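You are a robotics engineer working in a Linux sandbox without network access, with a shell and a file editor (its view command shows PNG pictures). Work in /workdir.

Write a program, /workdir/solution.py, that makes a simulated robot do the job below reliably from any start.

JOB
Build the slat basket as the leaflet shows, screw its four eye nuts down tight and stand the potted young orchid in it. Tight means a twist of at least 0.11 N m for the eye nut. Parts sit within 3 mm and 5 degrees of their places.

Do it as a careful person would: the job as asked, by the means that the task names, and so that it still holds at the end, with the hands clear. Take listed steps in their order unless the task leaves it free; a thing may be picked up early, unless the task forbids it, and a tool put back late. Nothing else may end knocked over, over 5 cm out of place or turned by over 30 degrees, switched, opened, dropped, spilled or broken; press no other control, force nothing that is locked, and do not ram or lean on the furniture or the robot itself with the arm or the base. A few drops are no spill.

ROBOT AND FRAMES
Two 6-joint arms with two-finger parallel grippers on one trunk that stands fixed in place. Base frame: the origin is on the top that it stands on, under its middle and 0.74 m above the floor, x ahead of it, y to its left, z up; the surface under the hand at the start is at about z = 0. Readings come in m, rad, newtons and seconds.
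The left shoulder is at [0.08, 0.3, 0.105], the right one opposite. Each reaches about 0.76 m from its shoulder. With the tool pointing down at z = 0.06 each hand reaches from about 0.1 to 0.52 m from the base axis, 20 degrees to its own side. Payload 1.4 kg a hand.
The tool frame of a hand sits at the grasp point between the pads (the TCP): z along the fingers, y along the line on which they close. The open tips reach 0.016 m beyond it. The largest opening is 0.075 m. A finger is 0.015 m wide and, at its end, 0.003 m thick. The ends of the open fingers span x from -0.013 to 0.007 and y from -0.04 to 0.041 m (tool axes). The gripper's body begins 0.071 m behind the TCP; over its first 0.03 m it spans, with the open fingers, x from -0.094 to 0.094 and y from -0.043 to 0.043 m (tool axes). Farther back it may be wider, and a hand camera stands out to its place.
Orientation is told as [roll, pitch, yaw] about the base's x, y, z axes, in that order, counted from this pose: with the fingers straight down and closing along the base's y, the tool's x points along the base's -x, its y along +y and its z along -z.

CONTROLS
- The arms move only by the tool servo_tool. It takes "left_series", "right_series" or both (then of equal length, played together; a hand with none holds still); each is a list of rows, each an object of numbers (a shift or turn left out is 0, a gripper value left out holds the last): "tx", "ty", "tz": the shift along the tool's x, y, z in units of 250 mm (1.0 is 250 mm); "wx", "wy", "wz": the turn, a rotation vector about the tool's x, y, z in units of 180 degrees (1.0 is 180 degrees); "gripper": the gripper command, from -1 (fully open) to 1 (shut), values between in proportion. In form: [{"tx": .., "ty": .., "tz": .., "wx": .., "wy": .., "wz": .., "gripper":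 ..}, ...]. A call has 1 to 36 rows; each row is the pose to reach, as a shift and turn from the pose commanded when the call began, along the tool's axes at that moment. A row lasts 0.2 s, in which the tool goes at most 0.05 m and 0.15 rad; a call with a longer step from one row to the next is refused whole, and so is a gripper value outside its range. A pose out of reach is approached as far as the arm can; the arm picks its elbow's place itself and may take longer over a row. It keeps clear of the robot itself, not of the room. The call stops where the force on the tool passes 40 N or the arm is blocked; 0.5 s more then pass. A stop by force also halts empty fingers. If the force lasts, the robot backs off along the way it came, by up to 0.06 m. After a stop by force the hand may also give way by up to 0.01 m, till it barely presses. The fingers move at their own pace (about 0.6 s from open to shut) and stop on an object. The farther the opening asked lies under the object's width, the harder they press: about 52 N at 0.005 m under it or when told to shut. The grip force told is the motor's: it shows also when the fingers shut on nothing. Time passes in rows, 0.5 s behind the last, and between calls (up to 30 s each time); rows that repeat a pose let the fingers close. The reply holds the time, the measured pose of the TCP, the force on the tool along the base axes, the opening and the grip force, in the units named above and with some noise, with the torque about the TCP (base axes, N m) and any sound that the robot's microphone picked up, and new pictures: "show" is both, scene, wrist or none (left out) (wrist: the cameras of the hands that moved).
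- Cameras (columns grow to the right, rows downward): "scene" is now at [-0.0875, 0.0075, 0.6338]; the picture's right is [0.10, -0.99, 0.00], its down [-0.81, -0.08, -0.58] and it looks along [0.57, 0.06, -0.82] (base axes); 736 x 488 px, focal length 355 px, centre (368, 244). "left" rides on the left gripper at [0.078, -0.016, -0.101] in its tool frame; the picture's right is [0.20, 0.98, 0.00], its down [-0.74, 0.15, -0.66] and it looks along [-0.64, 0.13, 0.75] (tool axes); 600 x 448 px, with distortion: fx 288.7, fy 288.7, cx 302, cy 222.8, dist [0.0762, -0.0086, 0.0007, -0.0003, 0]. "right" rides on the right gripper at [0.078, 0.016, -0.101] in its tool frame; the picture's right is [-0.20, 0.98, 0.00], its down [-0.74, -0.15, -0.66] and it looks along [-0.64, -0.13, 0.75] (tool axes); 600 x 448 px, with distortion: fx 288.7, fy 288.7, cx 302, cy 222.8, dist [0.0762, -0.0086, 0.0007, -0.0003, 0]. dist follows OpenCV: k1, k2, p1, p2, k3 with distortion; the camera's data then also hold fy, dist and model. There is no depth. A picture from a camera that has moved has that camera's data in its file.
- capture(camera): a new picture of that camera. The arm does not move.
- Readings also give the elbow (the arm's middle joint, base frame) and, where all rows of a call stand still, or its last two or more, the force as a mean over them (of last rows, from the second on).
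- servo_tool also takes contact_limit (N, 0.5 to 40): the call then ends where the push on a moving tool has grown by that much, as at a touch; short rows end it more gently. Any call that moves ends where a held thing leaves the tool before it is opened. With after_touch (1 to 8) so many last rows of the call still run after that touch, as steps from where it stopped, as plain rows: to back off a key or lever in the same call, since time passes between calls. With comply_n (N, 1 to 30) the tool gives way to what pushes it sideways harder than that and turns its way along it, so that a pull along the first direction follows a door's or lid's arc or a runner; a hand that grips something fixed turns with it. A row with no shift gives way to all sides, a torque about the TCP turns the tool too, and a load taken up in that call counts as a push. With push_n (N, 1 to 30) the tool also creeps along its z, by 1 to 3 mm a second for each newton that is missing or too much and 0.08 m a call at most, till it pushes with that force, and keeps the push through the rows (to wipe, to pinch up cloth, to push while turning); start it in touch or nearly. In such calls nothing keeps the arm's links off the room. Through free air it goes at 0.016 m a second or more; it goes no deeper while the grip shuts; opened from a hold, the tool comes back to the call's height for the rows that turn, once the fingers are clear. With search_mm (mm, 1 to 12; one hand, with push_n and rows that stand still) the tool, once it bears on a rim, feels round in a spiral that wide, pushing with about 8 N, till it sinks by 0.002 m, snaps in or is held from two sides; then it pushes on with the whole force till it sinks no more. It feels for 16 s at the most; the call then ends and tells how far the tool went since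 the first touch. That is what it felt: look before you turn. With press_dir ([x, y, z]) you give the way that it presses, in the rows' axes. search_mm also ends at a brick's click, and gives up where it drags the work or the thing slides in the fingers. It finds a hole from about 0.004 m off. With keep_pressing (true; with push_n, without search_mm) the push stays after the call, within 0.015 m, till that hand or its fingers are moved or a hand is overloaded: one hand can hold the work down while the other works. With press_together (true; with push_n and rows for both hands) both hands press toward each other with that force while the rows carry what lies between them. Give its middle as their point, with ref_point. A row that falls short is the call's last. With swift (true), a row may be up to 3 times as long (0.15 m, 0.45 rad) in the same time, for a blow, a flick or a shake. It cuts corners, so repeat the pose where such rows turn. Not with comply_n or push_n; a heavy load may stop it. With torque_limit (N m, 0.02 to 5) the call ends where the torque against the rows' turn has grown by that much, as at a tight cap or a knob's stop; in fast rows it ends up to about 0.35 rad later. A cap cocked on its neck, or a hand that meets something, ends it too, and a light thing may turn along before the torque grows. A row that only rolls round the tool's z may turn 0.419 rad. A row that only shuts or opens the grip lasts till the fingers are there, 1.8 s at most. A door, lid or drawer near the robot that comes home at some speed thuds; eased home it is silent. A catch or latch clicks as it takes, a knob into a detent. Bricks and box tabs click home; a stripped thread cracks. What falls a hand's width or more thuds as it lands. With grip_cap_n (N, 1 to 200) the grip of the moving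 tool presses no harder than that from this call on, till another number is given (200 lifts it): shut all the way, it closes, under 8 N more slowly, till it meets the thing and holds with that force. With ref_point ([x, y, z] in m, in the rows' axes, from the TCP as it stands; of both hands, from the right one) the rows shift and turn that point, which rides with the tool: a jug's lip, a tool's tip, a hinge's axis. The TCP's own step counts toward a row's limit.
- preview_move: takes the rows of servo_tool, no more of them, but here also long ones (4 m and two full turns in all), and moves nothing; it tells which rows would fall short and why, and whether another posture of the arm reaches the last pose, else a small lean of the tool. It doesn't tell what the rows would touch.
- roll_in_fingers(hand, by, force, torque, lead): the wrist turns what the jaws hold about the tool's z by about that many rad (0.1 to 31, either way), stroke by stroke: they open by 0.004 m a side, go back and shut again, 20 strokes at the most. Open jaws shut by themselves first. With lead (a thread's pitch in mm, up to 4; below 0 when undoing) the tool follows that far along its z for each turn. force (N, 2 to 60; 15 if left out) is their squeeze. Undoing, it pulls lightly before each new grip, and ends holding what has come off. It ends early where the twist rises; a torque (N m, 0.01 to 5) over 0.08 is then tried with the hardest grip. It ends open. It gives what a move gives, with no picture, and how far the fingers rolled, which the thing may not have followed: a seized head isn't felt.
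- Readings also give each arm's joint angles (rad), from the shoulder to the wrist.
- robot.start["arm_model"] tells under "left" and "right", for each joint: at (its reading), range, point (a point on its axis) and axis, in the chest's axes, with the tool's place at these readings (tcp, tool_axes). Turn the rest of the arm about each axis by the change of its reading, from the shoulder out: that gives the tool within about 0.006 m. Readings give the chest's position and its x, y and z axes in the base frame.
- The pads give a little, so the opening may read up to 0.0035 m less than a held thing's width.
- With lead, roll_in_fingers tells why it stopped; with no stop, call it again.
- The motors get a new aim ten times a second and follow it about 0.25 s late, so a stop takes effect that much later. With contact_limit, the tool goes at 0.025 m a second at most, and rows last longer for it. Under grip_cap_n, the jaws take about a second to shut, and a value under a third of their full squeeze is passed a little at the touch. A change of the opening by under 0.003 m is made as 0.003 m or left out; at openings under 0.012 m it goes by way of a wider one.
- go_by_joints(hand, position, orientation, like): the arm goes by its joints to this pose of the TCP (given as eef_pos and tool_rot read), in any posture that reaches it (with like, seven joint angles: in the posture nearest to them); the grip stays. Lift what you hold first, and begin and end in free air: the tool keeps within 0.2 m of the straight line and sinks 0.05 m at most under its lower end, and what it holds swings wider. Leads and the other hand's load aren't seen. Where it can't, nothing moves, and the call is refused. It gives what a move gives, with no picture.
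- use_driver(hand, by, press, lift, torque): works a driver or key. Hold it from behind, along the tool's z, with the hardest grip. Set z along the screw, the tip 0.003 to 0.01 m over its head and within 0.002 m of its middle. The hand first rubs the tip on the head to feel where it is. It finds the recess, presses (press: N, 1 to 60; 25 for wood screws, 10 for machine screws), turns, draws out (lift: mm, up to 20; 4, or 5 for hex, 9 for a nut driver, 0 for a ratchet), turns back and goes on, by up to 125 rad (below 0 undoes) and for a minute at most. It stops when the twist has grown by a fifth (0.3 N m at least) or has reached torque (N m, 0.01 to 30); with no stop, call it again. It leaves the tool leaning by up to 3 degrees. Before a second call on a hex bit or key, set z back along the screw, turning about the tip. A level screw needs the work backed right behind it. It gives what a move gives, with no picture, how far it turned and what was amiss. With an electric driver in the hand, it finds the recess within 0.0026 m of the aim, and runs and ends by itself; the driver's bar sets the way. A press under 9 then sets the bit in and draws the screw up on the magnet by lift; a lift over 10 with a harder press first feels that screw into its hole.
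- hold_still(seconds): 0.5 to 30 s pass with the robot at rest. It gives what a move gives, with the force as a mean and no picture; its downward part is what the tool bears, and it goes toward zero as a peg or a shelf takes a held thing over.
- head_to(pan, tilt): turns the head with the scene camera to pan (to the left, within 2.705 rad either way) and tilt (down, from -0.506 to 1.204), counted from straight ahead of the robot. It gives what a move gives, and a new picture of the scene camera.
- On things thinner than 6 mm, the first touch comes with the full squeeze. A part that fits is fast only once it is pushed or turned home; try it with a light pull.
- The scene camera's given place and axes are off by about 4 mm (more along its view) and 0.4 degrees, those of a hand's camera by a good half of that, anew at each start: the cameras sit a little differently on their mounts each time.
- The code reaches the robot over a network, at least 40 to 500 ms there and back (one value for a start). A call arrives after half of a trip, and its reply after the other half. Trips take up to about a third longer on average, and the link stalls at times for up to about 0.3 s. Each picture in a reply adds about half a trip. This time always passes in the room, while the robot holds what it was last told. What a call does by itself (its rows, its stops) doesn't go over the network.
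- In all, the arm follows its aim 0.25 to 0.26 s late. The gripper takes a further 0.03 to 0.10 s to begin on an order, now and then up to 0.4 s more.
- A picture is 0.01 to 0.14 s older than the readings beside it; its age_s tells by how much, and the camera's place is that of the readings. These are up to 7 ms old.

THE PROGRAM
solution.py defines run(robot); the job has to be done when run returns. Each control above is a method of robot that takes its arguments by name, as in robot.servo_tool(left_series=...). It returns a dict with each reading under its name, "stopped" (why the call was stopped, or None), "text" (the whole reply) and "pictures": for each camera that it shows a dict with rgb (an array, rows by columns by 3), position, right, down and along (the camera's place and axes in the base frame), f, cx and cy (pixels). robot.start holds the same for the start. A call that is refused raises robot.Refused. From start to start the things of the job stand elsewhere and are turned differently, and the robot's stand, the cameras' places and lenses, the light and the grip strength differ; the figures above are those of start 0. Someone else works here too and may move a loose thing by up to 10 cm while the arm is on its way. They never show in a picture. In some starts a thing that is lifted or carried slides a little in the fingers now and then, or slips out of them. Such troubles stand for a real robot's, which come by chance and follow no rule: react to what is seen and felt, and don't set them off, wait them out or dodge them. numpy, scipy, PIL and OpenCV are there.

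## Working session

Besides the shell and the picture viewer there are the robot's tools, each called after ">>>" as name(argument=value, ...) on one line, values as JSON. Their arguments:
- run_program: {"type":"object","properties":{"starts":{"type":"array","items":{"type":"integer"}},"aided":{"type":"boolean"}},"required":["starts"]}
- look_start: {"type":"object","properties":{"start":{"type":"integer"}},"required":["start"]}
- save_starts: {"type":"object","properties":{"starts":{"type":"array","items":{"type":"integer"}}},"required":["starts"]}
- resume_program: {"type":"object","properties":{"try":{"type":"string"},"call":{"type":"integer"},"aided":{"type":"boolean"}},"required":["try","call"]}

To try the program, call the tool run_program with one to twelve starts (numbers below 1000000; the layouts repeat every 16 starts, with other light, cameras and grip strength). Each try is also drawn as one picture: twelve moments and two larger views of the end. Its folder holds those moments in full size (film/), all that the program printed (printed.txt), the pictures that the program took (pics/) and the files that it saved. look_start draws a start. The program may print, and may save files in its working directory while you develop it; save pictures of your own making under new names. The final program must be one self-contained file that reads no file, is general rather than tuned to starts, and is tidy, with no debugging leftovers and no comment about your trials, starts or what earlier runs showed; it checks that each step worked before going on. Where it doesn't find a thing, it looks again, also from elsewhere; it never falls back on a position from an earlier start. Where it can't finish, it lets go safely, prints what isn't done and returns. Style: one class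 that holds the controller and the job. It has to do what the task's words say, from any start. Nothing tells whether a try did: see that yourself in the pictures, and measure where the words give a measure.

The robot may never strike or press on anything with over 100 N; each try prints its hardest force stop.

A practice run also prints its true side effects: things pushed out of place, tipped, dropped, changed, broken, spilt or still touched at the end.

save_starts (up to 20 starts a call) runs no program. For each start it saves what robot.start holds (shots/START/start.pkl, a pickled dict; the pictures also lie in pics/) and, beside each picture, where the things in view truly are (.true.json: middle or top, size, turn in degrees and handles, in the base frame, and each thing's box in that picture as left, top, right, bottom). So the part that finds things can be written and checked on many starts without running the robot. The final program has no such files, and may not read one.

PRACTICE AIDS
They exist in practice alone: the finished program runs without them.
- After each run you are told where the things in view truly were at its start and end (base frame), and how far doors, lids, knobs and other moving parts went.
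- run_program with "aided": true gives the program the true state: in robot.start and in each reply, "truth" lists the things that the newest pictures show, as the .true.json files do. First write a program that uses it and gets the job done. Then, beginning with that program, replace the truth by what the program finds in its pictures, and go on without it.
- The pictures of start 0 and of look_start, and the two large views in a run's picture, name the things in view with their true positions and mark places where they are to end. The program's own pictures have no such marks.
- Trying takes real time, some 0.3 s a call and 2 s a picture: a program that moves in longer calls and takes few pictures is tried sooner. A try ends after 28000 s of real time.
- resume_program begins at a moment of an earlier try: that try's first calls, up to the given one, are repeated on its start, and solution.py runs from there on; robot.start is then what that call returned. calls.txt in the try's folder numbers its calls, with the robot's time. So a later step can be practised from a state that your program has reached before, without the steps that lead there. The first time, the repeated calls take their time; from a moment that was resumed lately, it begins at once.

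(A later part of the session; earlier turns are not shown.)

```bash
cd /workdir; cat src/_head.py src/a_geometry.py src/a_kit.py
```

```text
"""Build the slat basket, screw its eye nuts down and stand the orchid in it."""
import itertools
from types import SimpleNamespace

import cv2
import numpy as np
from numpy.linalg import inv, norm
from scipy.optimize import least_squares
from scipy.spatial.transform import Rotation

# The kit, in metres.
LENGTH, WIDTH, LAYER = 0.134, 0.016, 0.015
SPAN, ROD_TOP, FLOOR_TOP, STACK_TOP = 0.104, 0.097, 0.03, 0.09
RODS = np.array([(-1, -1), (-1, 1), (1, 1), (1, -1)]) * SPAN / 2
COLLAR, COLLAR_HEIGHT = 0.0173, 0.0083
EYE_HEIGHT, EYE_RADIUS, EYE_WIRE = 0.0226, 0.01055, 0.00245
POT_FOOT, POT_RIM, POT_HEIGHT, ORCHID_HEIGHT = 0.022, 0.0268, 0.0703, 0.12
NOTHING, PALE, DARK, BRASS, GREEN, ANY = range(6)

EYE = np.eye(3)
UP = EYE[2]
DOWN = np.diag([-1.0, 1.0, -1.0])  # the tool pointing down and closing along y
BALL = np.array(list(itertools.product((-0.7, 0.7), repeat=3)) + [*EYE, *-EYE])
SKIN = 0.0002  # shapes hide what lies this far inside their surface
EDGE_NOISE = 0.6  # pixels
FOUND = 1.45  # the least merit, out of 2, of a thing that is found anew

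# Maps of the table top, seen from above.
CELL = 0.004
GRID = np.stack(np.meshgrid(np.arange(-0.3, 0.9, CELL), np.arange(-0.9, 0.9, CELL), [0.0], indexing='ij'), -1)[:, :, 0]
MARGINS = {0.003: 30, 0.01: 4, 0.024: 1}  # the cost of coming this close to something

# The hands, in the tool's frame: what they hide from their camera, and what they may bump with.
HANDS = ('left', 'right')
WIDEST, TIP = 0.075, 0.0165
FINGER = np.array([(0.006, 0, TIP), (0.006, 0.003, TIP), (-0.003, 0, TIP), (-0.003, 0.003, TIP),
                   (0.007, 0.006, -0.012), (-0.03, 0, -0.014), (0.007, 0.025, -0.05), (0.007, 0.025, -0.075),
                   (0.007, 0, -0.075), (-0.07, 0, -0.055), (-0.07, 0.025, -0.06), (-0.07, 0, -0.075)])
RAIL = np.array(list(itertools.product((-0.08, 0.007), (-0.05, 0.05), (-0.062, -0.1))))
FINGER_EDGES = np.vstack([np.linspace((-0.008, 0.002, TIP), (-0.096, 0.012, -0.0527), 7),
                          np.linspace((0.008, 0.002, TIP), (0.008, 0.02, -0.0527), 4)])
PALM = np.array([*itertools.product((-0.096, -0.045, 0.01), (-0.05, 0, 0.05), (-0.066,)),
                 *itertools.product((0.07, 0.1015), (-0.03, 0, 0.03), (-0.1085,)),
                 (0.04, 0, -0.1), (0.115, 0, -0.135), (-0.096, 0, -0.11), (-0.096, 0, -0.18), (0.01, 0, -0.18)])
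PARKED = np.array([0, -0.5, 1.25, 0.9, 0, 0])

# How far an arm may be from its readings: joint zeros, sag, camera mount (standard deviations),
# and the play of its joints from one pose to the next.
ERROR_SIZES = np.r_[[0.02] * 3, [0.04] * 3, [0.03] * 4, [0.004] * 3, [0.0016] * 3]
PLAY = np.array([0.0025, 0.001, 0.001, 0.002, 0.002, 0.002])

BLOCKED = 28  # a cost from which on something is hit
DETOUR = 6  # the cost of setting a part down on the way to grip it anew
PATIENCE = 8  # so many steps in a row may bring the job no further
STIFFNESS = 4000  # N for each m that the aim lies beyond what the tool touches, at most
PUSH = 26  # N with which a hand bears on a nut
SEATED, TIGHT = 0.13, 0.2  # twists in N m as read: from which a nut is down, and up to which it is turned on


class Setback(Exception):
    """A step went wrong; the program looks round anew and tries again."""
# ---------------------------------------------------------------- poses

def turn(vector):
    """Rotation matrix (or a stack of them) of a rotation vector."""
    return Rotation.from_rotvec(vector).as_matrix()


def rotvec(matrix):
    return Rotation.from_matrix(matrix).as_rotvec()


def about(axis, angle):
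    """Rotation about the x, y or z axis (0, 1, 2); the angle may be an array."""
    angle = np.asarray(angle, float)
    i, j = (axis + 1) % 3, (axis + 2) % 3
    matrix = np.zeros(angle.shape + (3, 3))
    matrix[..., axis, axis] = 1
    matrix[..., i, i] = matrix[..., j, j] = np.cos(angle)
    matrix[..., j, i] = np.sin(angle)
    matrix[..., i, j] = -np.sin(angle)
    return matrix


def frame(rotation=EYE, origin=(0, 0, 0)):
    """4 x 4 pose (or a stack of them)."""
    rotation, origin = np.asarray(rotation, float), np.asarray(origin, float)
    pose = np.zeros(np.broadcast_shapes(rotation.shape[:-2], origin.shape[:-1]) + (4, 4))
    pose[..., :3, :3], pose[..., :3, 3], pose[..., 3, 3] = rotation, origin, 1
    return pose


def flat(x, y, yaw=0.0, z=0.0):
    """Level pose; the arguments may be arrays."""
    return frame(about(2, yaw), np.stack(np.broadcast_arrays(x, y, z), axis=-1))


def grounded(pose):
    """The level pose on the table under this one."""
    return flat(*pose[:2, 3], yaw_of(pose))


def yaw_of(pose):
    return np.arctan2(pose[1, 0], pose[0, 0])


def wrap(angle, period=2 * np.pi):
    return (angle + period / 2) % period - period / 2


def unit(vectors):
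    return vectors / np.maximum(norm(vectors, axis=-1, keepdims=True), 1e-12)


def place(pose, points):
    """Points given in a frame, in the frame's parent."""
    return np.asarray(points) @ np.swapaxes(pose[..., :3, :3], -1, -2) + (
        pose[..., None, :3, 3] if pose.ndim > 2 else pose[:3, 3])


def nudge(pose, step):
    """The pose turned about its own origin by step[:3] and shifted by step[3:] (base axes)."""
    step = np.asarray(step, float)
    return frame(turn(step[..., :3]) @ pose[:3, :3], pose[:3, 3] + step[..., 3:])


def offset(pose, target):
    """The step that nudges the pose onto the target."""
    return np.r_[rotvec(target[:3, :3] @ pose[:3, :3].T), target[:3, 3] - pose[:3, 3]]


def raised(pose, height):
    return flat(0, 0, 0, height) @ pose


def apart(first, second):
    """Distance along the table between two poses."""
    return norm(first[..., :2, 3] - second[..., :2, 3], axis=-1)


def spread(tilt, yaw, side, height):
    """Covariance of a step, from its standard deviations."""
    return np.diag(np.square([tilt, tilt, yaw, side, side, height]))


# ---------------------------------------------------------------- arms

def arm_geometry(start, hand):
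    """Link vectors and joint ranges of an arm, with the same signs for both arms."""
    model = start['arm_model'][hand]
    used = [0, 1, 3, 4, 5, 6]
    axes = np.array(model['axis'])[used]
    sign = np.sign([axes[0, 2], 1, 1, 1, axes[4, 0], axes[5, 2]])
    zero = np.array([0, 0, 0, 0, np.pi / 2, 0])
    at = (np.array(model['at'])[used] - zero) * sign
    limits = np.sort((np.array(model['range'])[used] - zero[:, None]) * sign[:, None], axis=1)
    chest = np.array(start['chest position'])
    points = np.array(model['point'])[used] + chest
    wrist = points[5] + axes[5] * np.dot(points[4] - points[5], axes[5])
    base = points[0] * [1, 1, 0]
    chain = (np.array([points[1], points[2], points[3], wrist]) - base) @ about(2, at[0])
    pitch = np.cumsum(at[1:4])
    links = [chain[0]] + [(chain[i + 1] - chain[i]) @ about(1, pitch[i]) for i in range(3)]
    tool = np.array(model['tool_axes']) @ (np.array(model['tcp']) + chest - wrist)
    return SimpleNamespace(base=base, links=np.array(links) * [1, 0, 1], tool=tool, ranges=limits, limits=limits)


def forward(arm, angles):
    """Tool pose and the places of shoulder, elbow, forearm's end and wrist."""
    angles = np.asarray(angles, float)
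    swing = about(2, angles[..., 0])
    pitch = np.cumsum(angles[..., 1:4], axis=-1)
    points = [arm.base + swing @ arm.links[0]]
    for i in range(3):
        points.append(points[-1] + swing @ about(1, pitch[..., i]) @ arm.links[i + 1])
    rotation = (swing @ about(1, pitch[..., 2] - np.pi) @ about(0, angles[..., 4])
                @ about(2, angles[..., 5]) @ DOWN)
    return frame(rotation, points[-1] + rotation @ arm.tool), np.stack(points, axis=-2)


def inverse(arm, pose):
    """Joint angles (elbow up) and their least distance from a limit; below 0 out of reach."""
    rotation = pose[..., :3, :3]
    wrist = pose[..., :3, 3] - rotation @ arm.tool - arm.base
    swing = np.arctan2(wrist[..., 1], wrist[..., 0])
    rest = about(2, -swing) @ rotation @ DOWN
    lean = -np.arcsin(np.clip(rest[..., 1, 2], -1, 1))
    roll = np.arctan2(rest[..., 1, 0], rest[..., 1, 1])
    pitch = np.arctan2(rest[..., 0, 2], rest[..., 2, 2]) + np.pi
    shoulder, upper, fore, last = arm.links[:, 0] + 1j * arm.links[:, 2]
    span = np.hypot(wrist[..., 0], wrist[..., 1]) + 1j * wrist[..., 2] - shoulder - last * np.exp(-1j * pitch)
    cosine = (abs(span) ** 2 - abs(upper) ** 2 - abs(fore) ** 2) / (2 * abs(upper) * abs(fore))
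    bend = np.arccos(np.clip(cosine, -1, 1))
    elbow = wrap(bend + np.angle(fore / upper) - np.pi / 2) + np.pi / 2
    lift = -np.angle(span / (upper + fore * np.exp(-1j * elbow)))
    angles = np.stack([swing, lift, elbow, wrap(pitch - lift - elbow), lean, roll], axis=-1)
    margin = np.minimum(angles - arm.limits[:, 0], arm.limits[:, 1] - angles).min(axis=-1)
    return angles, np.where(abs(cosine) < 0.95, margin, -1.0)


def true_angles(arm, angles, errors):
    """Where the joints are when the motors read these angles: zero errors and sag under weight."""
    tool, points = forward(arm, angles)
    hand = tool[..., :3, 3] - tool[..., :3, :3] @ arm.tool * 0.7
    outward = about(2, angles[..., 0])[..., :, 0]
    levers = np.einsum('...ij,...j->...i', hand[..., None, :] - points[..., :3, :], outward)
    true = angles + errors[:6]
    true[..., 1:4] += errors[6:9] * (levers - [0.3, 0.25, 0.0])
    true[..., 4] -= errors[9] * np.sin(angles[..., 4])
    return true


def camera_pose(arm, angles, errors):
    mount = nudge(arm.mount, errors[10:16])
    return forward(arm, true_angles(arm, angles, errors))[0] @ mount


# ---------------------------------------------------------------- shapes

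def solid(boxes=(), drums=(), hoops=(), circles=()):
    """A shape of boxes (middle, half size, colour), upright drums (x, y, bottom, top, radius, colour)
    and hoops in the x-z plane (height, radius, wire radius, colour). Level circles (x, y, z, radius,
    facing up or down, with a wall or painted) mark its round edges."""
    shape = SimpleNamespace(boxes=[(np.array(c, float), np.array(h, float), k) for c, h, k in boxes],
                            drums=list(drums), beads=[], pieces=[])
    edges, wires = [np.zeros((0, 12))], [np.zeros((0, 7))]
    for middle, half, _ in shape.boxes:
        steps = [np.linspace(-size, size, 2 + int(size / 0.015)) for size in half]
        shape.pieces.append(middle + list(itertools.product(*steps)))
        for a in range(3):
            b, c = (a + 1) % 3, (a + 2) % 3
            along = np.linspace(-1, 1, max(3, round(half[a] / 0.003))) * (half[a] - 0.003)
            for first, second in itertools.product((EYE[b], -EYE[b]), (EYE[c], -EYE[c])):
                points = middle + (first + second) * half + along[:, None] * EYE[a]
                edges.append(np.c_[points, np.tile(np.r_[EYE[a], first, second], (len(along), 1))])
    for x, y, z, radius, face, wall in circles:
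        ring = about(2, np.linspace(0, 2 * np.pi, 12 + int(radius / 0.0006), endpoint=False))
        edges.append(np.c_[[x, y, z] + radius * ring[:, :, 0], ring[:, :, 1],
                           np.tile(face * UP, (len(ring), 1)), ring[:, :, 0] * wall])
    octagon = about(2, np.arange(8) * np.pi / 4)[:, :, 0]
    for x, y, low, high, radius, colour in drums:
        shape.pieces.append(np.vstack([[x, y, z] + radius * octagon for z in (low, high)]))
        if colour != ANY:
            heights = np.linspace(low + 0.001, high - 0.001, max(4, round((high - low) / 0.003)))
            wires.append([[x, y, z, 0, 0, 1, radius] for z in heights])
    for height, radius, wire, colour in hoops:
        ring = about(1, np.linspace(0, 2 * np.pi, 40, endpoint=False))
        centres = height * UP + radius * ring[:, :, 0]
        wires.append(np.c_[centres, ring[:, :, 2], np.full(len(ring), wire)])
        shape.beads.append((centres, wire, colour))
        shape.pieces.append(np.vstack([(centres + wire * (ring[:, :, 0] + side * EYE[1]))[::5] for side in (-1, 1)]))
    shape.edges, shape.wires = np.vstack(edges), np.vstack(wires)
    return shape


def cast(shape, eye, points):
    """For the rays from the eye through the points: how far each gets (1 at its point), and the
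    colour that it meets."""
    rays = points - eye
    rays = np.where(abs(rays) < 1e-9, 1e-9, rays)
    reach, colours = np.full(len(rays), np.inf), np.full(len(rays), NOTHING)

    def meet(enter, leave, colour):
        nearer = (enter < leave) & (enter > 0) & (enter < reach)
        reach[nearer], colours[nearer] = enter[nearer], colour

    for middle, half, colour in shape.boxes:
        ends = np.array([middle - half + SKIN - eye, middle + half - SKIN - eye])[:, None] / rays
        meet(ends.min(0).max(1), ends.max(0).min(1), colour)
    for x, y, low, high, radius, colour in shape.drums:
        to_axis, square = np.array([x, y]) - eye[:2], (rays[:, :2] ** 2).sum(1)
        nearest = rays[:, :2] @ to_axis / square
        half = np.sqrt(np.maximum(nearest ** 2 - (to_axis @ to_axis - (radius - SKIN) ** 2) / square, 0))
        ends = np.array([[low + SKIN - eye[2]], [high - SKIN - eye[2]]]) / rays[:, 2]
        meet(np.maximum(nearest - half, ends.min(0)), np.minimum(nearest + half, ends.max(0)), colour)
    for centres, radius, colour in shape.beads:
        square = (rays ** 2).sum(1)[:, None]
        nearest = rays @ (centres - eye).T / square
        half = nearest ** 2 - (((centres - eye) ** 2).sum(1) - (radius - SKIN) ** 2) / square
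        meet(np.where(half > 0, nearest - np.sqrt(abs(half)), np.inf).min(1), np.inf, colour)
    return reach, colours


def outline(shape, eye):
    """Points and tangents of the edges and contours that can be seen from the eye."""
    points, tangents, first, second = np.split(shape.edges, 4, axis=1)
    sight = unit(eye - points)
    facing = np.array([(sight * first).sum(1), (sight * second).sum(1)])
    least = np.where(second.any(1), facing.min(0), facing[0] - 0.15)
    keep = (facing.max(0) > 0) & ((least > 0.15) | (least < 0) & second.any(1))
    centres, along, radius = shape.wires[:, :3], shape.wires[:, 3:6], shape.wires[:, 6:]
    across = np.cross(along, eye - centres)
    aside = radius / np.maximum(norm(across, axis=1, keepdims=True), radius)
    side, toward = unit(across) * np.sqrt(1 - aside ** 2), np.cross(unit(across), along) * aside
    points = np.vstack([points[keep], centres + radius * (toward + side), centres + radius * (toward - side)])
    tangents = np.vstack([tangents[keep], along, along])
    seen = cast(shape, eye, points)[0] > 0.998
    return points[seen], tangents[seen]
# ---------------------------------------------------------------- the kit

def slat_shape(colour):
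    holes = [(side * SPAN / 2, 0, face * LAYER / 2, 0.003, face, 0) for side in (-1, 1) for face in (-1, 1)]
    return solid([((0, 0, 0), (LENGTH / 2, WIDTH / 2, LAYER / 2), colour)], circles=holes)


def layer_colour(layer):
    return PALE if layer % 2 else DARK


def layer_kind(layer):
    return 'pale slat' if layer % 2 else 'dark slat'


def seat_pose(layer, side):
    """Where a slat belongs, in the floor's frame; layer 0 lies on the floor's boards."""
    z = FLOOR_TOP + (layer + 0.5) * LAYER
    return flat(0, side * SPAN / 2, 0, z) if layer % 2 else flat(side * SPAN / 2, 0, np.pi / 2, z)


def basket_shape(seats=(), nuts=()):
    """The floor with its rods, with slats in the given seats and nuts on the given rods."""
    half = np.array([LENGTH, WIDTH, LAYER]) / 2
    boxes = [((0, i * SPAN / 4, FLOOR_TOP - LAYER / 2), half, PALE) for i in range(-2, 3)]
    for layer, side in [(-2, -1), (-2, 1), *seats]:
        boxes.append((seat_pose(layer, side)[:3, 3], half if layer % 2 else half[[1, 0, 2]], layer_colour(layer)))
    drums = [(x, y, FLOOR_TOP, ROD_TOP - 0.002, 0.0024, BRASS) for x, y in RODS]
    eye, top = EYE_RADIUS + EYE_WIRE, STACK_TOP + COLLAR_HEIGHT
    for x, y in RODS[list(nuts)]:
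        drums += [(x, y, STACK_TOP, top, COLLAR / 2, BRASS), (x, y, top, STACK_TOP + EYE_HEIGHT + eye, eye, ANY)]
    return solid(boxes, drums)


def ways_in(kind, seats, nuts):
    """The ways in which the next part of a kind can go into a basket that has these seats and rods
    filled: for each the place it fills, and poses (in the floor's frame) that it has to pass."""
    if kind == 'orchid':
        return [(None, flat(0, 0, yaw, [FLOOR_TOP, 0.135])) for yaw in np.arange(0, 2 * np.pi, np.pi / 12)]
    if kind == 'nut':
        return [(rod, flat(*RODS[rod], yaw - np.linspace(0, np.pi + 0.4, 5), [ROD_TOP + 0.008] + 4 * [ROD_TOP]))
                for rod in range(4) if rod not in nuts for yaw in np.arange(0, 2 * np.pi, np.pi / 12)]
    empty = [seat for seat in itertools.product(range(4), (-1, 1)) if seat not in seats and layer_kind(seat[0]) == kind]
    return [(seat, flat(0, 0, 0, [0, ROD_TOP + 0.017 - seat_pose(*seat)[2, 3]]) @ seat_pose(*seat) @ flat(0, 0, flip))
            for seat in empty if seat[0] == empty[0][0] for flip in (0, np.pi)]


def nut_shape():
    return solid(drums=[(0, 0, 0, COLLAR_HEIGHT, COLLAR / 2, BRASS)], hoops=[(EYE_HEIGHT, EYE_RADIUS, EYE_WIRE, BRASS)],
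                 circles=[(0, 0, 0, COLLAR / 2, -1, 1), (0, 0, COLLAR_HEIGHT, COLLAR / 2, 1, 1), (0, 0, 0, 0.0037, -1, 0)])


def pot_shape():
    """A tapered pot, in slices, with a plant of no particular look on top."""
    wall = [(0, 0, z, z + 0.01, POT_FOOT + 0.06 * (z + 0.005), DARK) for z in np.arange(6) * 0.01]
    top = [(0, 0, 0.06, POT_HEIGHT, POT_RIM - 0.0003, ANY), (0, 0, POT_HEIGHT, ORCHID_HEIGHT, 0.018, ANY)]
    pot = solid(drums=wall + top, circles=[(0, 0, 0, POT_FOOT + 0.0003, -1, 1), (0, 0, POT_HEIGHT, POT_RIM - 0.003, 1, 0)])
    pot.pieces[-1] = pot.pieces[-1] * [1.9, 1.9, 1.04]  # room for its leaves and flowers
    return pot


def grips(at, yaws, tilts, leans=(0,), pad=lambda tilt: (0, 0, TIP), corner=0.0):
    """Tool poses that put a point of the pads at a point of a thing, each with how awkward it is.
    A tilt (degrees) is about the closing line and lowers the camera; a lean is about the tool's x.
    With a corner, they keep the fingers' lowest corner at that point's height."""
    poses, costs = [], []
    for yaw, tilt, lean in itertools.product(np.radians(yaws), np.radians(tilts), np.radians(leans)):
        rotation = about(2, yaw) @ about(1, -tilt) @ about(0, lean) @ DOWN
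        lift = corner * (abs(np.sin(tilt)) + 2.5 * abs(np.sin(lean)))
        poses.append(frame(rotation, at + lift * UP - rotation @ pad(tilt)))
        costs.append(0.3 * abs(tilt) + 3 * abs(lean))
    return np.array(poses), np.array(costs)


def gripped(form, held):
    """How a thing sits in the tool's frame once the fingers have shut on it: midway between them,
    and square to them if it has flat faces."""
    rotation = held[:3, :3]
    if form.square:
        face = rotation[:, abs(rotation[1]).argmax()]
        rotation = turn(np.cross(face * np.sign(face[1]), EYE[1])) @ rotation
    return frame(rotation, place(held, form.middle) * [1, 0, 1] - rotation @ form.middle)


def make_form(kind, shape, rest, grip_sets, **traits):
    """A way in which a part rests on the table. Its foot is the level frame under it; rest and
    grips are given in that frame. Only the first set of grips is fit for the part's next step."""
    poses, costs = (np.concatenate([grip_set[k] for grip_set in grip_sets]) for k in (0, 1))
    traits = {'becomes': None, 'square': True, 'touch': False, 'middle': (0, 0, 0), 'squeeze': 200, **traits}
    form = SimpleNamespace(kind=kind, shape=shape, rest=rest, grips=inv(rest) @ poses, costs=costs,
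                           fit=np.arange(len(poses)) < len(grip_sets[0][0]), **traits)
    form.holds = np.array([gripped(form, inv(grip)) for grip in form.grips])
    return form


def slat_forms(kind, colour):
    """A slat with its holes upright, and one on its side, which is let go tipped past its corner."""
    def across(tilts, leans):
        return grips((0, 0, 0.0025), (0, 180), tilts, leans, corner=0.008)

    traits = dict(colour=colour, opening=0.036, width=WIDTH, hovers=(0.035,), period=np.pi,
                  play=(0.002, 0.03, 0.01, 0.003, 0.001, 0.002), patch=(LENGTH / 2, WIDTH / 2), level=0.01)
    awkward = across((-25, 30, 42), (0, -8, 8, -15, 15))
    level = make_form(kind, slat_shape(colour), flat(0, 0, 0, LAYER / 2),
                      [across((0, 10, 20), (0, -8, 8, -15, 15)), awkward], **traits)
    tipped = frame(about(0, np.radians([35, 145])), (0, 0, 0.0115))
    on_side = make_form(kind, level.shape, frame(about(0, np.pi / 2), (0, 0, WIDTH / 2)),
                        [across((0, 10, 20), (0, -8, 8)), awkward], release=tipped, becomes=level, **traits)
    return [level, on_side]


def nut_forms():
    """A standing nut is gripped by the faces of its eye. A lying one is gripped by the edges of its
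    eye with the hand tilted, so that it can be set down nearly upright and left to settle."""
    def by_edges(yaws, tilts, leans=(0,)):
        return grips((0, -0.0042, 0.005), yaws, tilts, leans, lambda tilt: (0.005 * np.clip(tilt / 0.6, -1, 1), 0, 0.0135))

    def by_faces(tilts):
        return grips(EYE_HEIGHT * UP, (0, 180), tilts, pad=lambda tilt: (0, 0, 0.007))

    traits = dict(colour=BRASS, middle=EYE_HEIGHT * UP, patch=(0.009, 0.009))
    standing = make_form('nut', nut_shape(), np.eye(4), [by_faces((0,)), by_faces((-20, 20, 35))], opening=0.03,
                         width=2 * EYE_WIRE, hovers=(0.035,), period=np.pi, level=0.015,
                         play=(0.003, 0.005, 0.006, 0.0015, 0.0012, 0.0015), **traits)
    rest = frame(about(0, np.radians(103)), (0, 0, 0.006)) @ flat(0, 0, 0, -0.0183)
    tilted = [np.concatenate(both) for both in zip(by_edges((90,), (47,)), by_edges((-90,), (-33,)))]
    nearly = np.radians(17)
    lying = make_form('nut', standing.shape, rest, [tilted, by_edges((90, -90), (-20, 0, 15, 30), (0, -8, 8))],
                      opening=0.045, width=2 * (EYE_RADIUS + EYE_WIRE), hovers=(0.03,), period=2 * np.pi, level=0.007,
                      play=(0.02, 0.02, 0.02, 0.0015, 0.001, 0.0015), square=False, touch=True, becomes=standing,
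                      release=frame(about(0, [nearly]), (0, 0, COLLAR / 2 * np.sin(nearly))), **traits)
    return [standing, lying]


def pot_forms():
    def by_rim(tilts):
        return grips((0, 0, 0.066), range(0, 360, 15), tilts, pad=lambda tilt: (-0.003, 0, 0.003))

    return [make_form('orchid', pot_shape(), np.eye(4), [by_rim((18, 28)), by_rim((-15, 0, 40))], colour=DARK,
                      opening=WIDEST, width=2 * POT_RIM, hovers=(0.08, 0.03), period=0, square=False, level=0.03,
                      middle=(0, 0, 0.066), play=(0.015, 0.03, 0.001, 0.003, 0.001, 0.002),
                      patch=(0.016, 0.016), squeeze=30)]


FORMS = {'orchid': pot_forms(), 'dark slat': slat_forms('dark slat', DARK),
         'pale slat': slat_forms('pale slat', PALE), 'nut': nut_forms()}
COUNTS = {'orchid': 1, 'dark slat': 4, 'pale slat': 4, 'nut': 4}
FLOOR = make_form('floor', basket_shape(), np.eye(4), [grips((0, 0, 0.019), (0, 180), (0, 10, 20, 30), (0, -6, 6), corner=0.008)],
                  colour=PALE, opening=0.022, width=WIDTH, hovers=(0.09, 0.022), period=np.pi, level=FLOOR_TOP,
                  middle=(0, 0, 0.0225), play=(0.01, 0.03, 0.005, 0.003, 0.001, 0.002), patch=(LENGTH / 2, LENGTH / 2))
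```

```bash
cd /workdir; cat src/b_vision.py
```

```text
# ---------------------------------------------------------------- pictures

def picture_pose(picture):
    axes = np.array([picture['right'], picture['down'], picture['along']]).T
    return frame(Rotation.from_matrix(axes).as_matrix(), picture['position'])


def make_view(picture, pose):
    """A picture prepared for matching, with the camera's pose and lens."""
    rgb = np.asarray(picture['rgb'], np.float32)
    return SimpleNamespace(
        pose=pose, focal=np.array([picture['f'], picture.get('fy', picture['f'])]),
        centre=np.array([picture['cx'], picture['cy']]), lens=np.array(picture.get('dist', np.zeros(5)), float),
        rgb=rgb, tones=cv2.GaussianBlur(16 * np.sqrt(rgb), (0, 0), 0.7), colours=colour_maps(rgb),
        open=np.ones(rgb.shape[:2], np.uint8), hand=None)


def colour_maps(rgb):
    """For each part colour, how well each pixel matches it (0 to 1), judged against the green top."""
    logs = np.log(cv2.GaussianBlur(rgb, (0, 0), 0.8) + 6)
    red, yellow = logs[..., 0] - logs[..., 1], logs[..., 1] - logs[..., 2]
    top = (red < np.percentile(red, 25)) & (logs[..., 1] > 3.3)
    if top.any():
        red, yellow = red - np.median(red[top]), yellow - np.median(yellow[top])

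    def above(values, limit, softness):
        return np.clip((values - limit) / softness + 0.5, 0, 1)

    warm = above(red + 0.6 * yellow, 0.27, 0.1)
    brass = above(yellow - 0.5 * red, 0.25, 0.12) * above(red, 0.1, 0.1)
    ruddy = above(red - yellow, 0.21, 0.1)
    maps = {NOTHING: 1 - warm, PALE: warm * (1 - ruddy) * (1 - brass), DARK: warm * ruddy, BRASS: brass,
            GREEN: above(-abs(red + 0.02), -0.1, 0.04) * above(-abs(yellow), -0.2, 0.08),
            ANY: above(red + 0.6 * yellow, 0.3, 0.55)}
    return np.stack([maps[k] for k in range(len(maps))]).astype(np.float32)


def project(view, points):
    """Pixels of points given in the base frame; far outside the picture where they are out of view."""
    local = (points - view.pose[:3, 3]) @ view.pose[:3, :3]
    depth = np.maximum(local[..., 2], 1e-3)
    x, y = np.clip(local[..., 0] / depth, -2, 2), np.clip(local[..., 1] / depth, -2, 2)
    k1, k2, p1, p2, k3 = view.lens
    r2 = np.minimum(x * x + y * y, 3)
    gain = 1 + r2 * (k1 + r2 * (k2 + r2 * k3))
    bent = np.stack([x * gain + 2 * p1 * x * y + p2 * (r2 + 2 * x * x),
                     y * gain + p1 * (r2 + 2 * y * y) + 2 * p2 * x * y], axis=-1)
    return bent * view.focal + view.centre


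def sample(image, pixels):
    if not pixels.size:
        return np.zeros(pixels.shape[:-1] + image.shape[2:], image.dtype)
    pixels = pixels.astype(np.float32)
    grid = pixels if pixels.ndim == 3 else pixels[:, None]
    values = cv2.remap(image, grid, None, cv2.INTER_LINEAR, borderMode=cv2.BORDER_CONSTANT)
    return values if pixels.ndim == 3 else values[:, 0]


def cover(view, points, margin):
    """Mark the picture as hidden behind the convex body with these corners."""
    hull = cv2.convexHull(np.round(project(view, points)).astype(np.int32))
    cv2.fillConvexPoly(view.open, hull, 0)
    cv2.polylines(view.open, [hull], True, 0, 2 * margin + 1)


def in_sight(view, points, others=()):
    """Which points lie in the picture and are hidden neither by the robot nor by the other things."""
    pixels = project(view, points)
    height, width = view.open.shape
    seen = (pixels > 4).all(1) & (pixels < [width - 5, height - 5]).all(1) & (points[:, 2] > -0.02)
    seen &= sample(view.open, pixels) > 0
    for shape, pose in others:
        back = inv(pose)
        eye, local = place(back, view.pose[:3, 3]), place(back, points)
        for shift in 0.0015 * np.vstack([view.pose[:3, :2].T, -view.pose[:3, :2].T]) @ pose[:3, :3]:
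            seen &= cast(shape, eye, local + shift)[0] > 1
    return seen


def probes(view, shape, pose, others=()):
    """Points (in the shape's frame) just either side of its edges, with the colour due there."""
    eye = place(inv(pose), view.pose[:3, 3])
    points, tangents = outline(shape, eye)
    reach = np.maximum(0.0018, 1.6 * norm(points - eye, axis=1, keepdims=True) / view.focal[0])
    side = unit(np.cross(tangents, points - eye)) * reach
    points = np.vstack([points + side, points - side])
    points = points[in_sight(view, place(pose, points), others)]
    colours = cast(shape, eye, points)[1]
    return points[colours != ANY], colours[colours != ANY]


def colour_match(view, points, colours, poses):
    """For each pose, the mean over the due colours of how well the picture shows them."""
    pixels = project(view, place(poses, points))
    seen = sample(view.open, pixels)
    kinds = [k for k in np.unique(colours) if (colours == k).sum() > 3]
    weights = np.sqrt([(colours == k).sum() for k in kinds])
    scores = [np.where(seen[:, colours == k], sample(view.colours[k], pixels[:, colours == k]), 0.4).mean(1)
              for k in kinds]
    return weights @ np.array(scores) / weights.sum() if kinds else np.zeros(len(poses))


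def rough_poses(view, shape, guess, covariance, others, rng):
    """A few poses near the guess at which the shape's colours match the picture best."""
    points, colours = probes(view, shape, guess, others)
    if len(points) < 20:
        return []
    few = rng.permutation(len(points))[:300]
    points, colours = points[few], colours[few]
    root = np.linalg.cholesky(covariance)

    def merit(draws):
        return colour_match(view, points, colours, nudge(guess, draws @ root.T)) - 0.002 * (draws ** 2).sum(1)

    draws = 1.3 * rng.normal(size=(1200, 6))
    draws = draws[np.argsort(-merit(draws))[:60]]
    spots = project(view, place(nudge(guess, draws @ root.T), points[:20]))
    found, left = [], np.ones(len(draws), bool)
    while left.any() and len(found) < 3:
        best = np.argmax(left)
        left &= norm(spots - spots[best], axis=2).mean(1) > 6
        draw = draws[best]
        for size in (0.5, 0.3, 0.2, 0.1):
            near = draw + size * rng.normal(size=(120, 6)) * (np.arange(120) > 0)[:, None]
            draw = near[np.argmax(merit(near))]
        found.append(nudge(guess, root @ draw))
    return found


def find_edges(view, pixels, normals, radius):
    """Along each normal, the distance to the clearest colour step nearby and its strength."""
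    steps = np.arange(-radius - 1, radius + 1.01, 0.5)
    line = pixels[:, None] + steps[None, :, None] * normals[:, None]
    along = (normals[:, ::-1] * [-1, 1])[:, None]
    profile = sum(sample(view.tones, line + k * along) for k in (-1, 0, 1)) / 3
    slope, steps = norm(profile[:, 2:] - profile[:, :-2], axis=2), steps[1:-1]
    peaks = (slope[:, 1:-1] >= slope[:, :-2]) & (slope[:, 1:-1] >= slope[:, 2:])
    merit = peaks * np.sqrt(slope[:, 1:-1]) * np.exp(-0.5 * (steps[1:-1] / radius) ** 2)
    rows, best = np.arange(len(pixels)), merit.argmax(1) + 1
    before, at, after = slope[rows, best - 1], slope[rows, best], slope[rows, best + 1]
    fine = 0.25 * (before - after) / np.minimum(before - 2 * at + after, -1e-6)
    return steps[best] + np.clip(fine, -0.5, 0.5), at * peaks.any(1)


def refine(view, shape, pose, guess, covariance, others=(), radii=(5, 4, 3, 2, 2, 1.5, 1.5)):
    """Pull the shape's edges onto those of the picture, starting from the pose."""
    prior = inv(covariance)
    for radius in radii:
        points, tangents = outline(shape, place(inv(pose), view.pose[:3, 3]))
        points, tangents = place(pose, points), tangents @ pose[:3, :3].T
        seen = in_sight(view, points, others) & ((points[:, 2] > 0.004) | (not shape.boxes))
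        if seen.sum() < 15:
            return None
        points, tangents = points[seen], tangents[seen]
        pixels = project(view, points)
        slopes = np.stack([project(view, points + 1e-5 * axis) - pixels for axis in EYE], axis=2) / 1e-5
        normals = unit(np.einsum('nij,nj->ni', slopes, tangents)[:, ::-1] * [1, -1])
        gaps, strength = find_edges(view, pixels, normals, radius)
        push = np.einsum('ni,nij->nj', normals, slopes)
        rows = np.c_[np.cross(points - pose[:3, 3], push), push]
        trust = np.clip((strength - 1.5) / 6, 0, 1) / EDGE_NOISE ** 2
        step = np.zeros(6)
        for scale in (radius / 2, radius / 3, radius / 4):
            weights = trust / (1 + ((gaps - rows @ step) / scale) ** 2)
            information = rows.T @ (rows * weights[:, None])
            step = np.linalg.solve(information + prior, rows.T @ (weights * gaps) - prior @ offset(guess, pose))
        pose = nudge(pose, step)
    shift = offset(guess, pose)
    on_edge = (abs(gaps - rows @ step) < 0.7) & (strength > 2.5)
    colour = colour_match(view, *probes(view, shape, pose, others), pose[None])[0]
    return SimpleNamespace(pose=pose, information=information, count=len(points), edges=on_edge.mean(),
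                           colour=colour, surprise=shift @ prior @ shift)


def locate(view, shape, guess, covariance, others=()):
    """The best fit of the shape near the guess, or None if the picture doesn't show it there."""
    def worth(fit):
        return merit(fit) - 0.002 * fit.surprise

    def fits_from(starts):
        return list(filter(None, (refine(each, shape, start, guess, covariance, others) for start in starts for each in views)))

    views = [view]
    if shape.beads:  # the glint on a brass ring hardly shows in blue
        views.append(SimpleNamespace(**{**vars(view), 'tones': view.tones * np.float32([0.35, 0.35, 1.7])}))
    fits = fits_from([guess, *rough_poses(view, shape, guess, covariance, others, np.random.default_rng(0))])
    best = max(fits, key=worth, default=None)
    if best and best.edges < 0.9 and len(shape.boxes) == 1:  # little but its holes holds a slat lengthwise
        fits += fits_from(best.pose @ flat(np.array([-9, -6, -3, 3, 6, 9]) / 1000, 0))
    return max((fit for fit in fits if fit.edges > 0.5 and fit.colour > 0.5 and fit.surprise < 60), key=worth, default=None)


# ---------------------------------------------------------------- the table from above

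def from_above(view, images, level, hidden):
    """Pictures laid out over the grid at a height, with a stand-in value where the view is blocked."""
    pixels = project(view, GRID + level * UP)
    seen = sample(view.open, pixels) > 0
    return [np.where(seen, sample(image, pixels), np.float32(hidden)) for image in images]


def cells(points):
    """Rows and columns of the grid under these points."""
    index = np.rint((points[..., :2] - GRID[0, 0, :2]) / CELL).astype(int)
    return np.clip(index[..., 0], 0, GRID.shape[0] - 1), np.clip(index[..., 1], 0, GRID.shape[1] - 1)


def disc(radius):
    return cv2.getStructuringElement(cv2.MORPH_ELLIPSE, (2 * round(radius / CELL) + 1,) * 2)


def distances(free):
    """How far each cell is from the nearest one that isn't free."""
    return CELL * cv2.distanceTransform(free.astype(np.uint8), cv2.DIST_L2, 5)


def stamp(heights, points):
    """Raise a height map to the top of a convex body."""
    mask = np.zeros(heights.shape, np.uint8)
    cv2.fillConvexPoly(mask, cv2.convexHull(np.stack(cells(points)[::-1], axis=1).astype(np.int32)), 1)
    np.maximum(heights, mask * np.float32(points[:, 2].max()), out=heights)


def closeness(points, field):
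    """For each set of points, the cost of how far it reaches into the field's margins."""
    under = cells(points)
    return sum(cost * np.clip((heights[under] - points[..., 2] - 0.003).max(-1) / 0.004, 0, 1)
               for cost, heights in zip(MARGINS.values(), field))


def sightings(view, half, colour, level, within, count):
    """Feet, the likeliest first, at which a patch of this half size shows in the colour with the
    green top round it."""
    inner, outer = from_above(view, view.colours[[colour, GREEN]], level, 0)
    spots = GRID[within & (cv2.blur(inner, (3, 3)) > 0.2)]
    spots = spots[np.random.default_rng(0).permutation(len(spots))[:2500]]
    inner = np.maximum(inner, from_above(view, [0 * view.colours[colour]], level, 0.4)[0])
    lattice = np.array(list(itertools.product(*(np.linspace(-1, 1, 3 + int(size / 0.012)) for size in half), [0])))
    core = lattice * [*half, 0] * 0.8
    rim = lattice[abs(lattice).max(1) == 1] * np.add([*half, 0], 0.016)
    yaws = np.arange(0, np.pi, np.pi / 36) if max(half) > 0.03 else np.zeros(1)
    scores = np.array([sum(weight * image[cells(spots[:, None] + points @ about(2, yaw).T)].mean(1)
                           for weight, image, points in ((1, inner, core), (0.5, outer, rim))) for yaw in yaws])
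    best, feet = scores.max(0), []
    while len(feet) < count and best.max(initial=0) > 0.6:
        foot = flat(*spots[best.argmax(), :2], yaws[scores[:, best.argmax()].argmax()])
        best[(abs(place(inv(foot), spots)[:, :2]) < np.add(half, 0.016)).all(1)] = 0
        feet.append(foot)
    return feet


def silhouette_match(view, shape, pose):
    """How well a small shape's silhouette matches the picture nearby, and its pose where it does so best."""
    eye, step, back = view.pose[:3, 3], 0.0015, inv(pose)
    middle = place(pose, np.vstack(shape.pieces).mean(0))
    across = unit(np.cross(middle - eye, view.pose[:3, 1]))
    axes = np.array([across, unit(np.cross(middle - eye, across))]) * step
    screen = middle + np.stack(np.mgrid[-26:27, -26:27], axis=-1) @ axes
    pixels = project(view, screen)
    image = sample(view.colours[ANY], pixels) * sample(view.open, pixels)
    window = screen[8:-8, 8:-8]
    filled = np.isfinite(cast(shape, place(back, eye), place(back, window.reshape(-1, 3)))[0])
    blur = 1.1 * norm(middle - eye) / view.focal[0] / step
    template = cv2.GaussianBlur(filled.reshape(window.shape[:2]).astype(np.float32), (0, 0), blur)
    scores = cv2.matchTemplate(image, template, cv2.TM_CCOEFF_NORMED)
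    ray = middle + np.subtract(np.unravel_index(scores.argmax(), scores.shape), 8) @ axes - eye
    return scores.max(), frame(EYE, eye + ray * (middle - eye)[2] / ray[2] - middle) @ pose


def holes_show(view, pose):
    """How much darker than the wood the darkest spot near the ends of a slat's upper face is; None if hidden."""
    ends = [place(pose, np.outer(side * np.linspace(0.036, 0.062, 27), EYE[0])) + LAYER / 2 * UP for side in (-1, 1)]
    light = [sample(view.rgb.sum(2), project(view, end)) + 10 for end in ends if in_sight(view, end).mean() > 0.8]
    return max((1 - np.percentile(line[line > 10], 5) / np.median(line) for line in light), default=None)


def merit(fit):
    return fit.edges + fit.colour


def identify(view, forms, foot):
    """The part that the picture shows near this foot, in which of its forms and just where; or None."""
    if forms[0].kind == 'nut':
        found = [(*silhouette_match(view, form.shape, foot @ flat(0, 0, yaw) @ form.rest), form)
                 for form in forms for yaw in np.arange(0, form.period, np.pi / 18)]
        match, pose, form = max(found, key=lambda entry: entry[0] + 0.03 * bool(entry[2].becomes))
        score = 2 * match
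    else:
        fit = locate(view, forms[0].shape, foot @ forms[0].rest, spread(0.01, 0.06, 0.006, 0.001))
        if not fit or fit.colour < 0.75:
            return None
        score, form, pose = merit(fit), forms[0], fit.pose
    return SimpleNamespace(form=form, shape=form.shape, pose=grounded(pose @ inv(form.rest)) @ form.rest, merit=score)


def fixtures(view):
    """Heights of what else stands on the table, and of the walls: whatever isn't seen to be green
    top, as high as it could be for all that the view shows."""
    green = from_above(view, [view.colours[GREEN]], 0, 0)[0] > 0.5
    _, labels, stats, _ = cv2.connectedComponentsWithStats(cv2.erode(green.astype(np.uint8), disc(0.008)))
    large = (labels > 0) & (stats[labels, cv2.CC_STAT_AREA] > 0.01 / CELL ** 2)
    if not large.any():
        raise Setback('the table top is not in view')
    room = np.zeros(green.shape, np.float32)
    stamp(room, np.vstack([GRID[large], GRID[large] - EYE[0]]) + UP)
    room = cv2.dilate(room, disc(0.008)) > 0
    taken = (from_above(view, [view.colours[GREEN]], 0, 1)[0] < 0.5) & room & (GRID[..., 0] > 0.1)
    taken = cv2.morphologyEx(taken.astype(np.uint8), cv2.MORPH_OPEN, disc(0.008)) > 0
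    heights, standing = np.zeros(green.shape, np.float32), taken
    for level in np.arange(0.01, 0.3, 0.01):
        heights[standing] = level
        standing = standing & (from_above(view, [view.colours[GREEN]], level, 0)[0] < 0.5)
    return np.where(room, np.minimum(heights, 0.03 + 2.5 * distances(taken)), np.float32(1))
```

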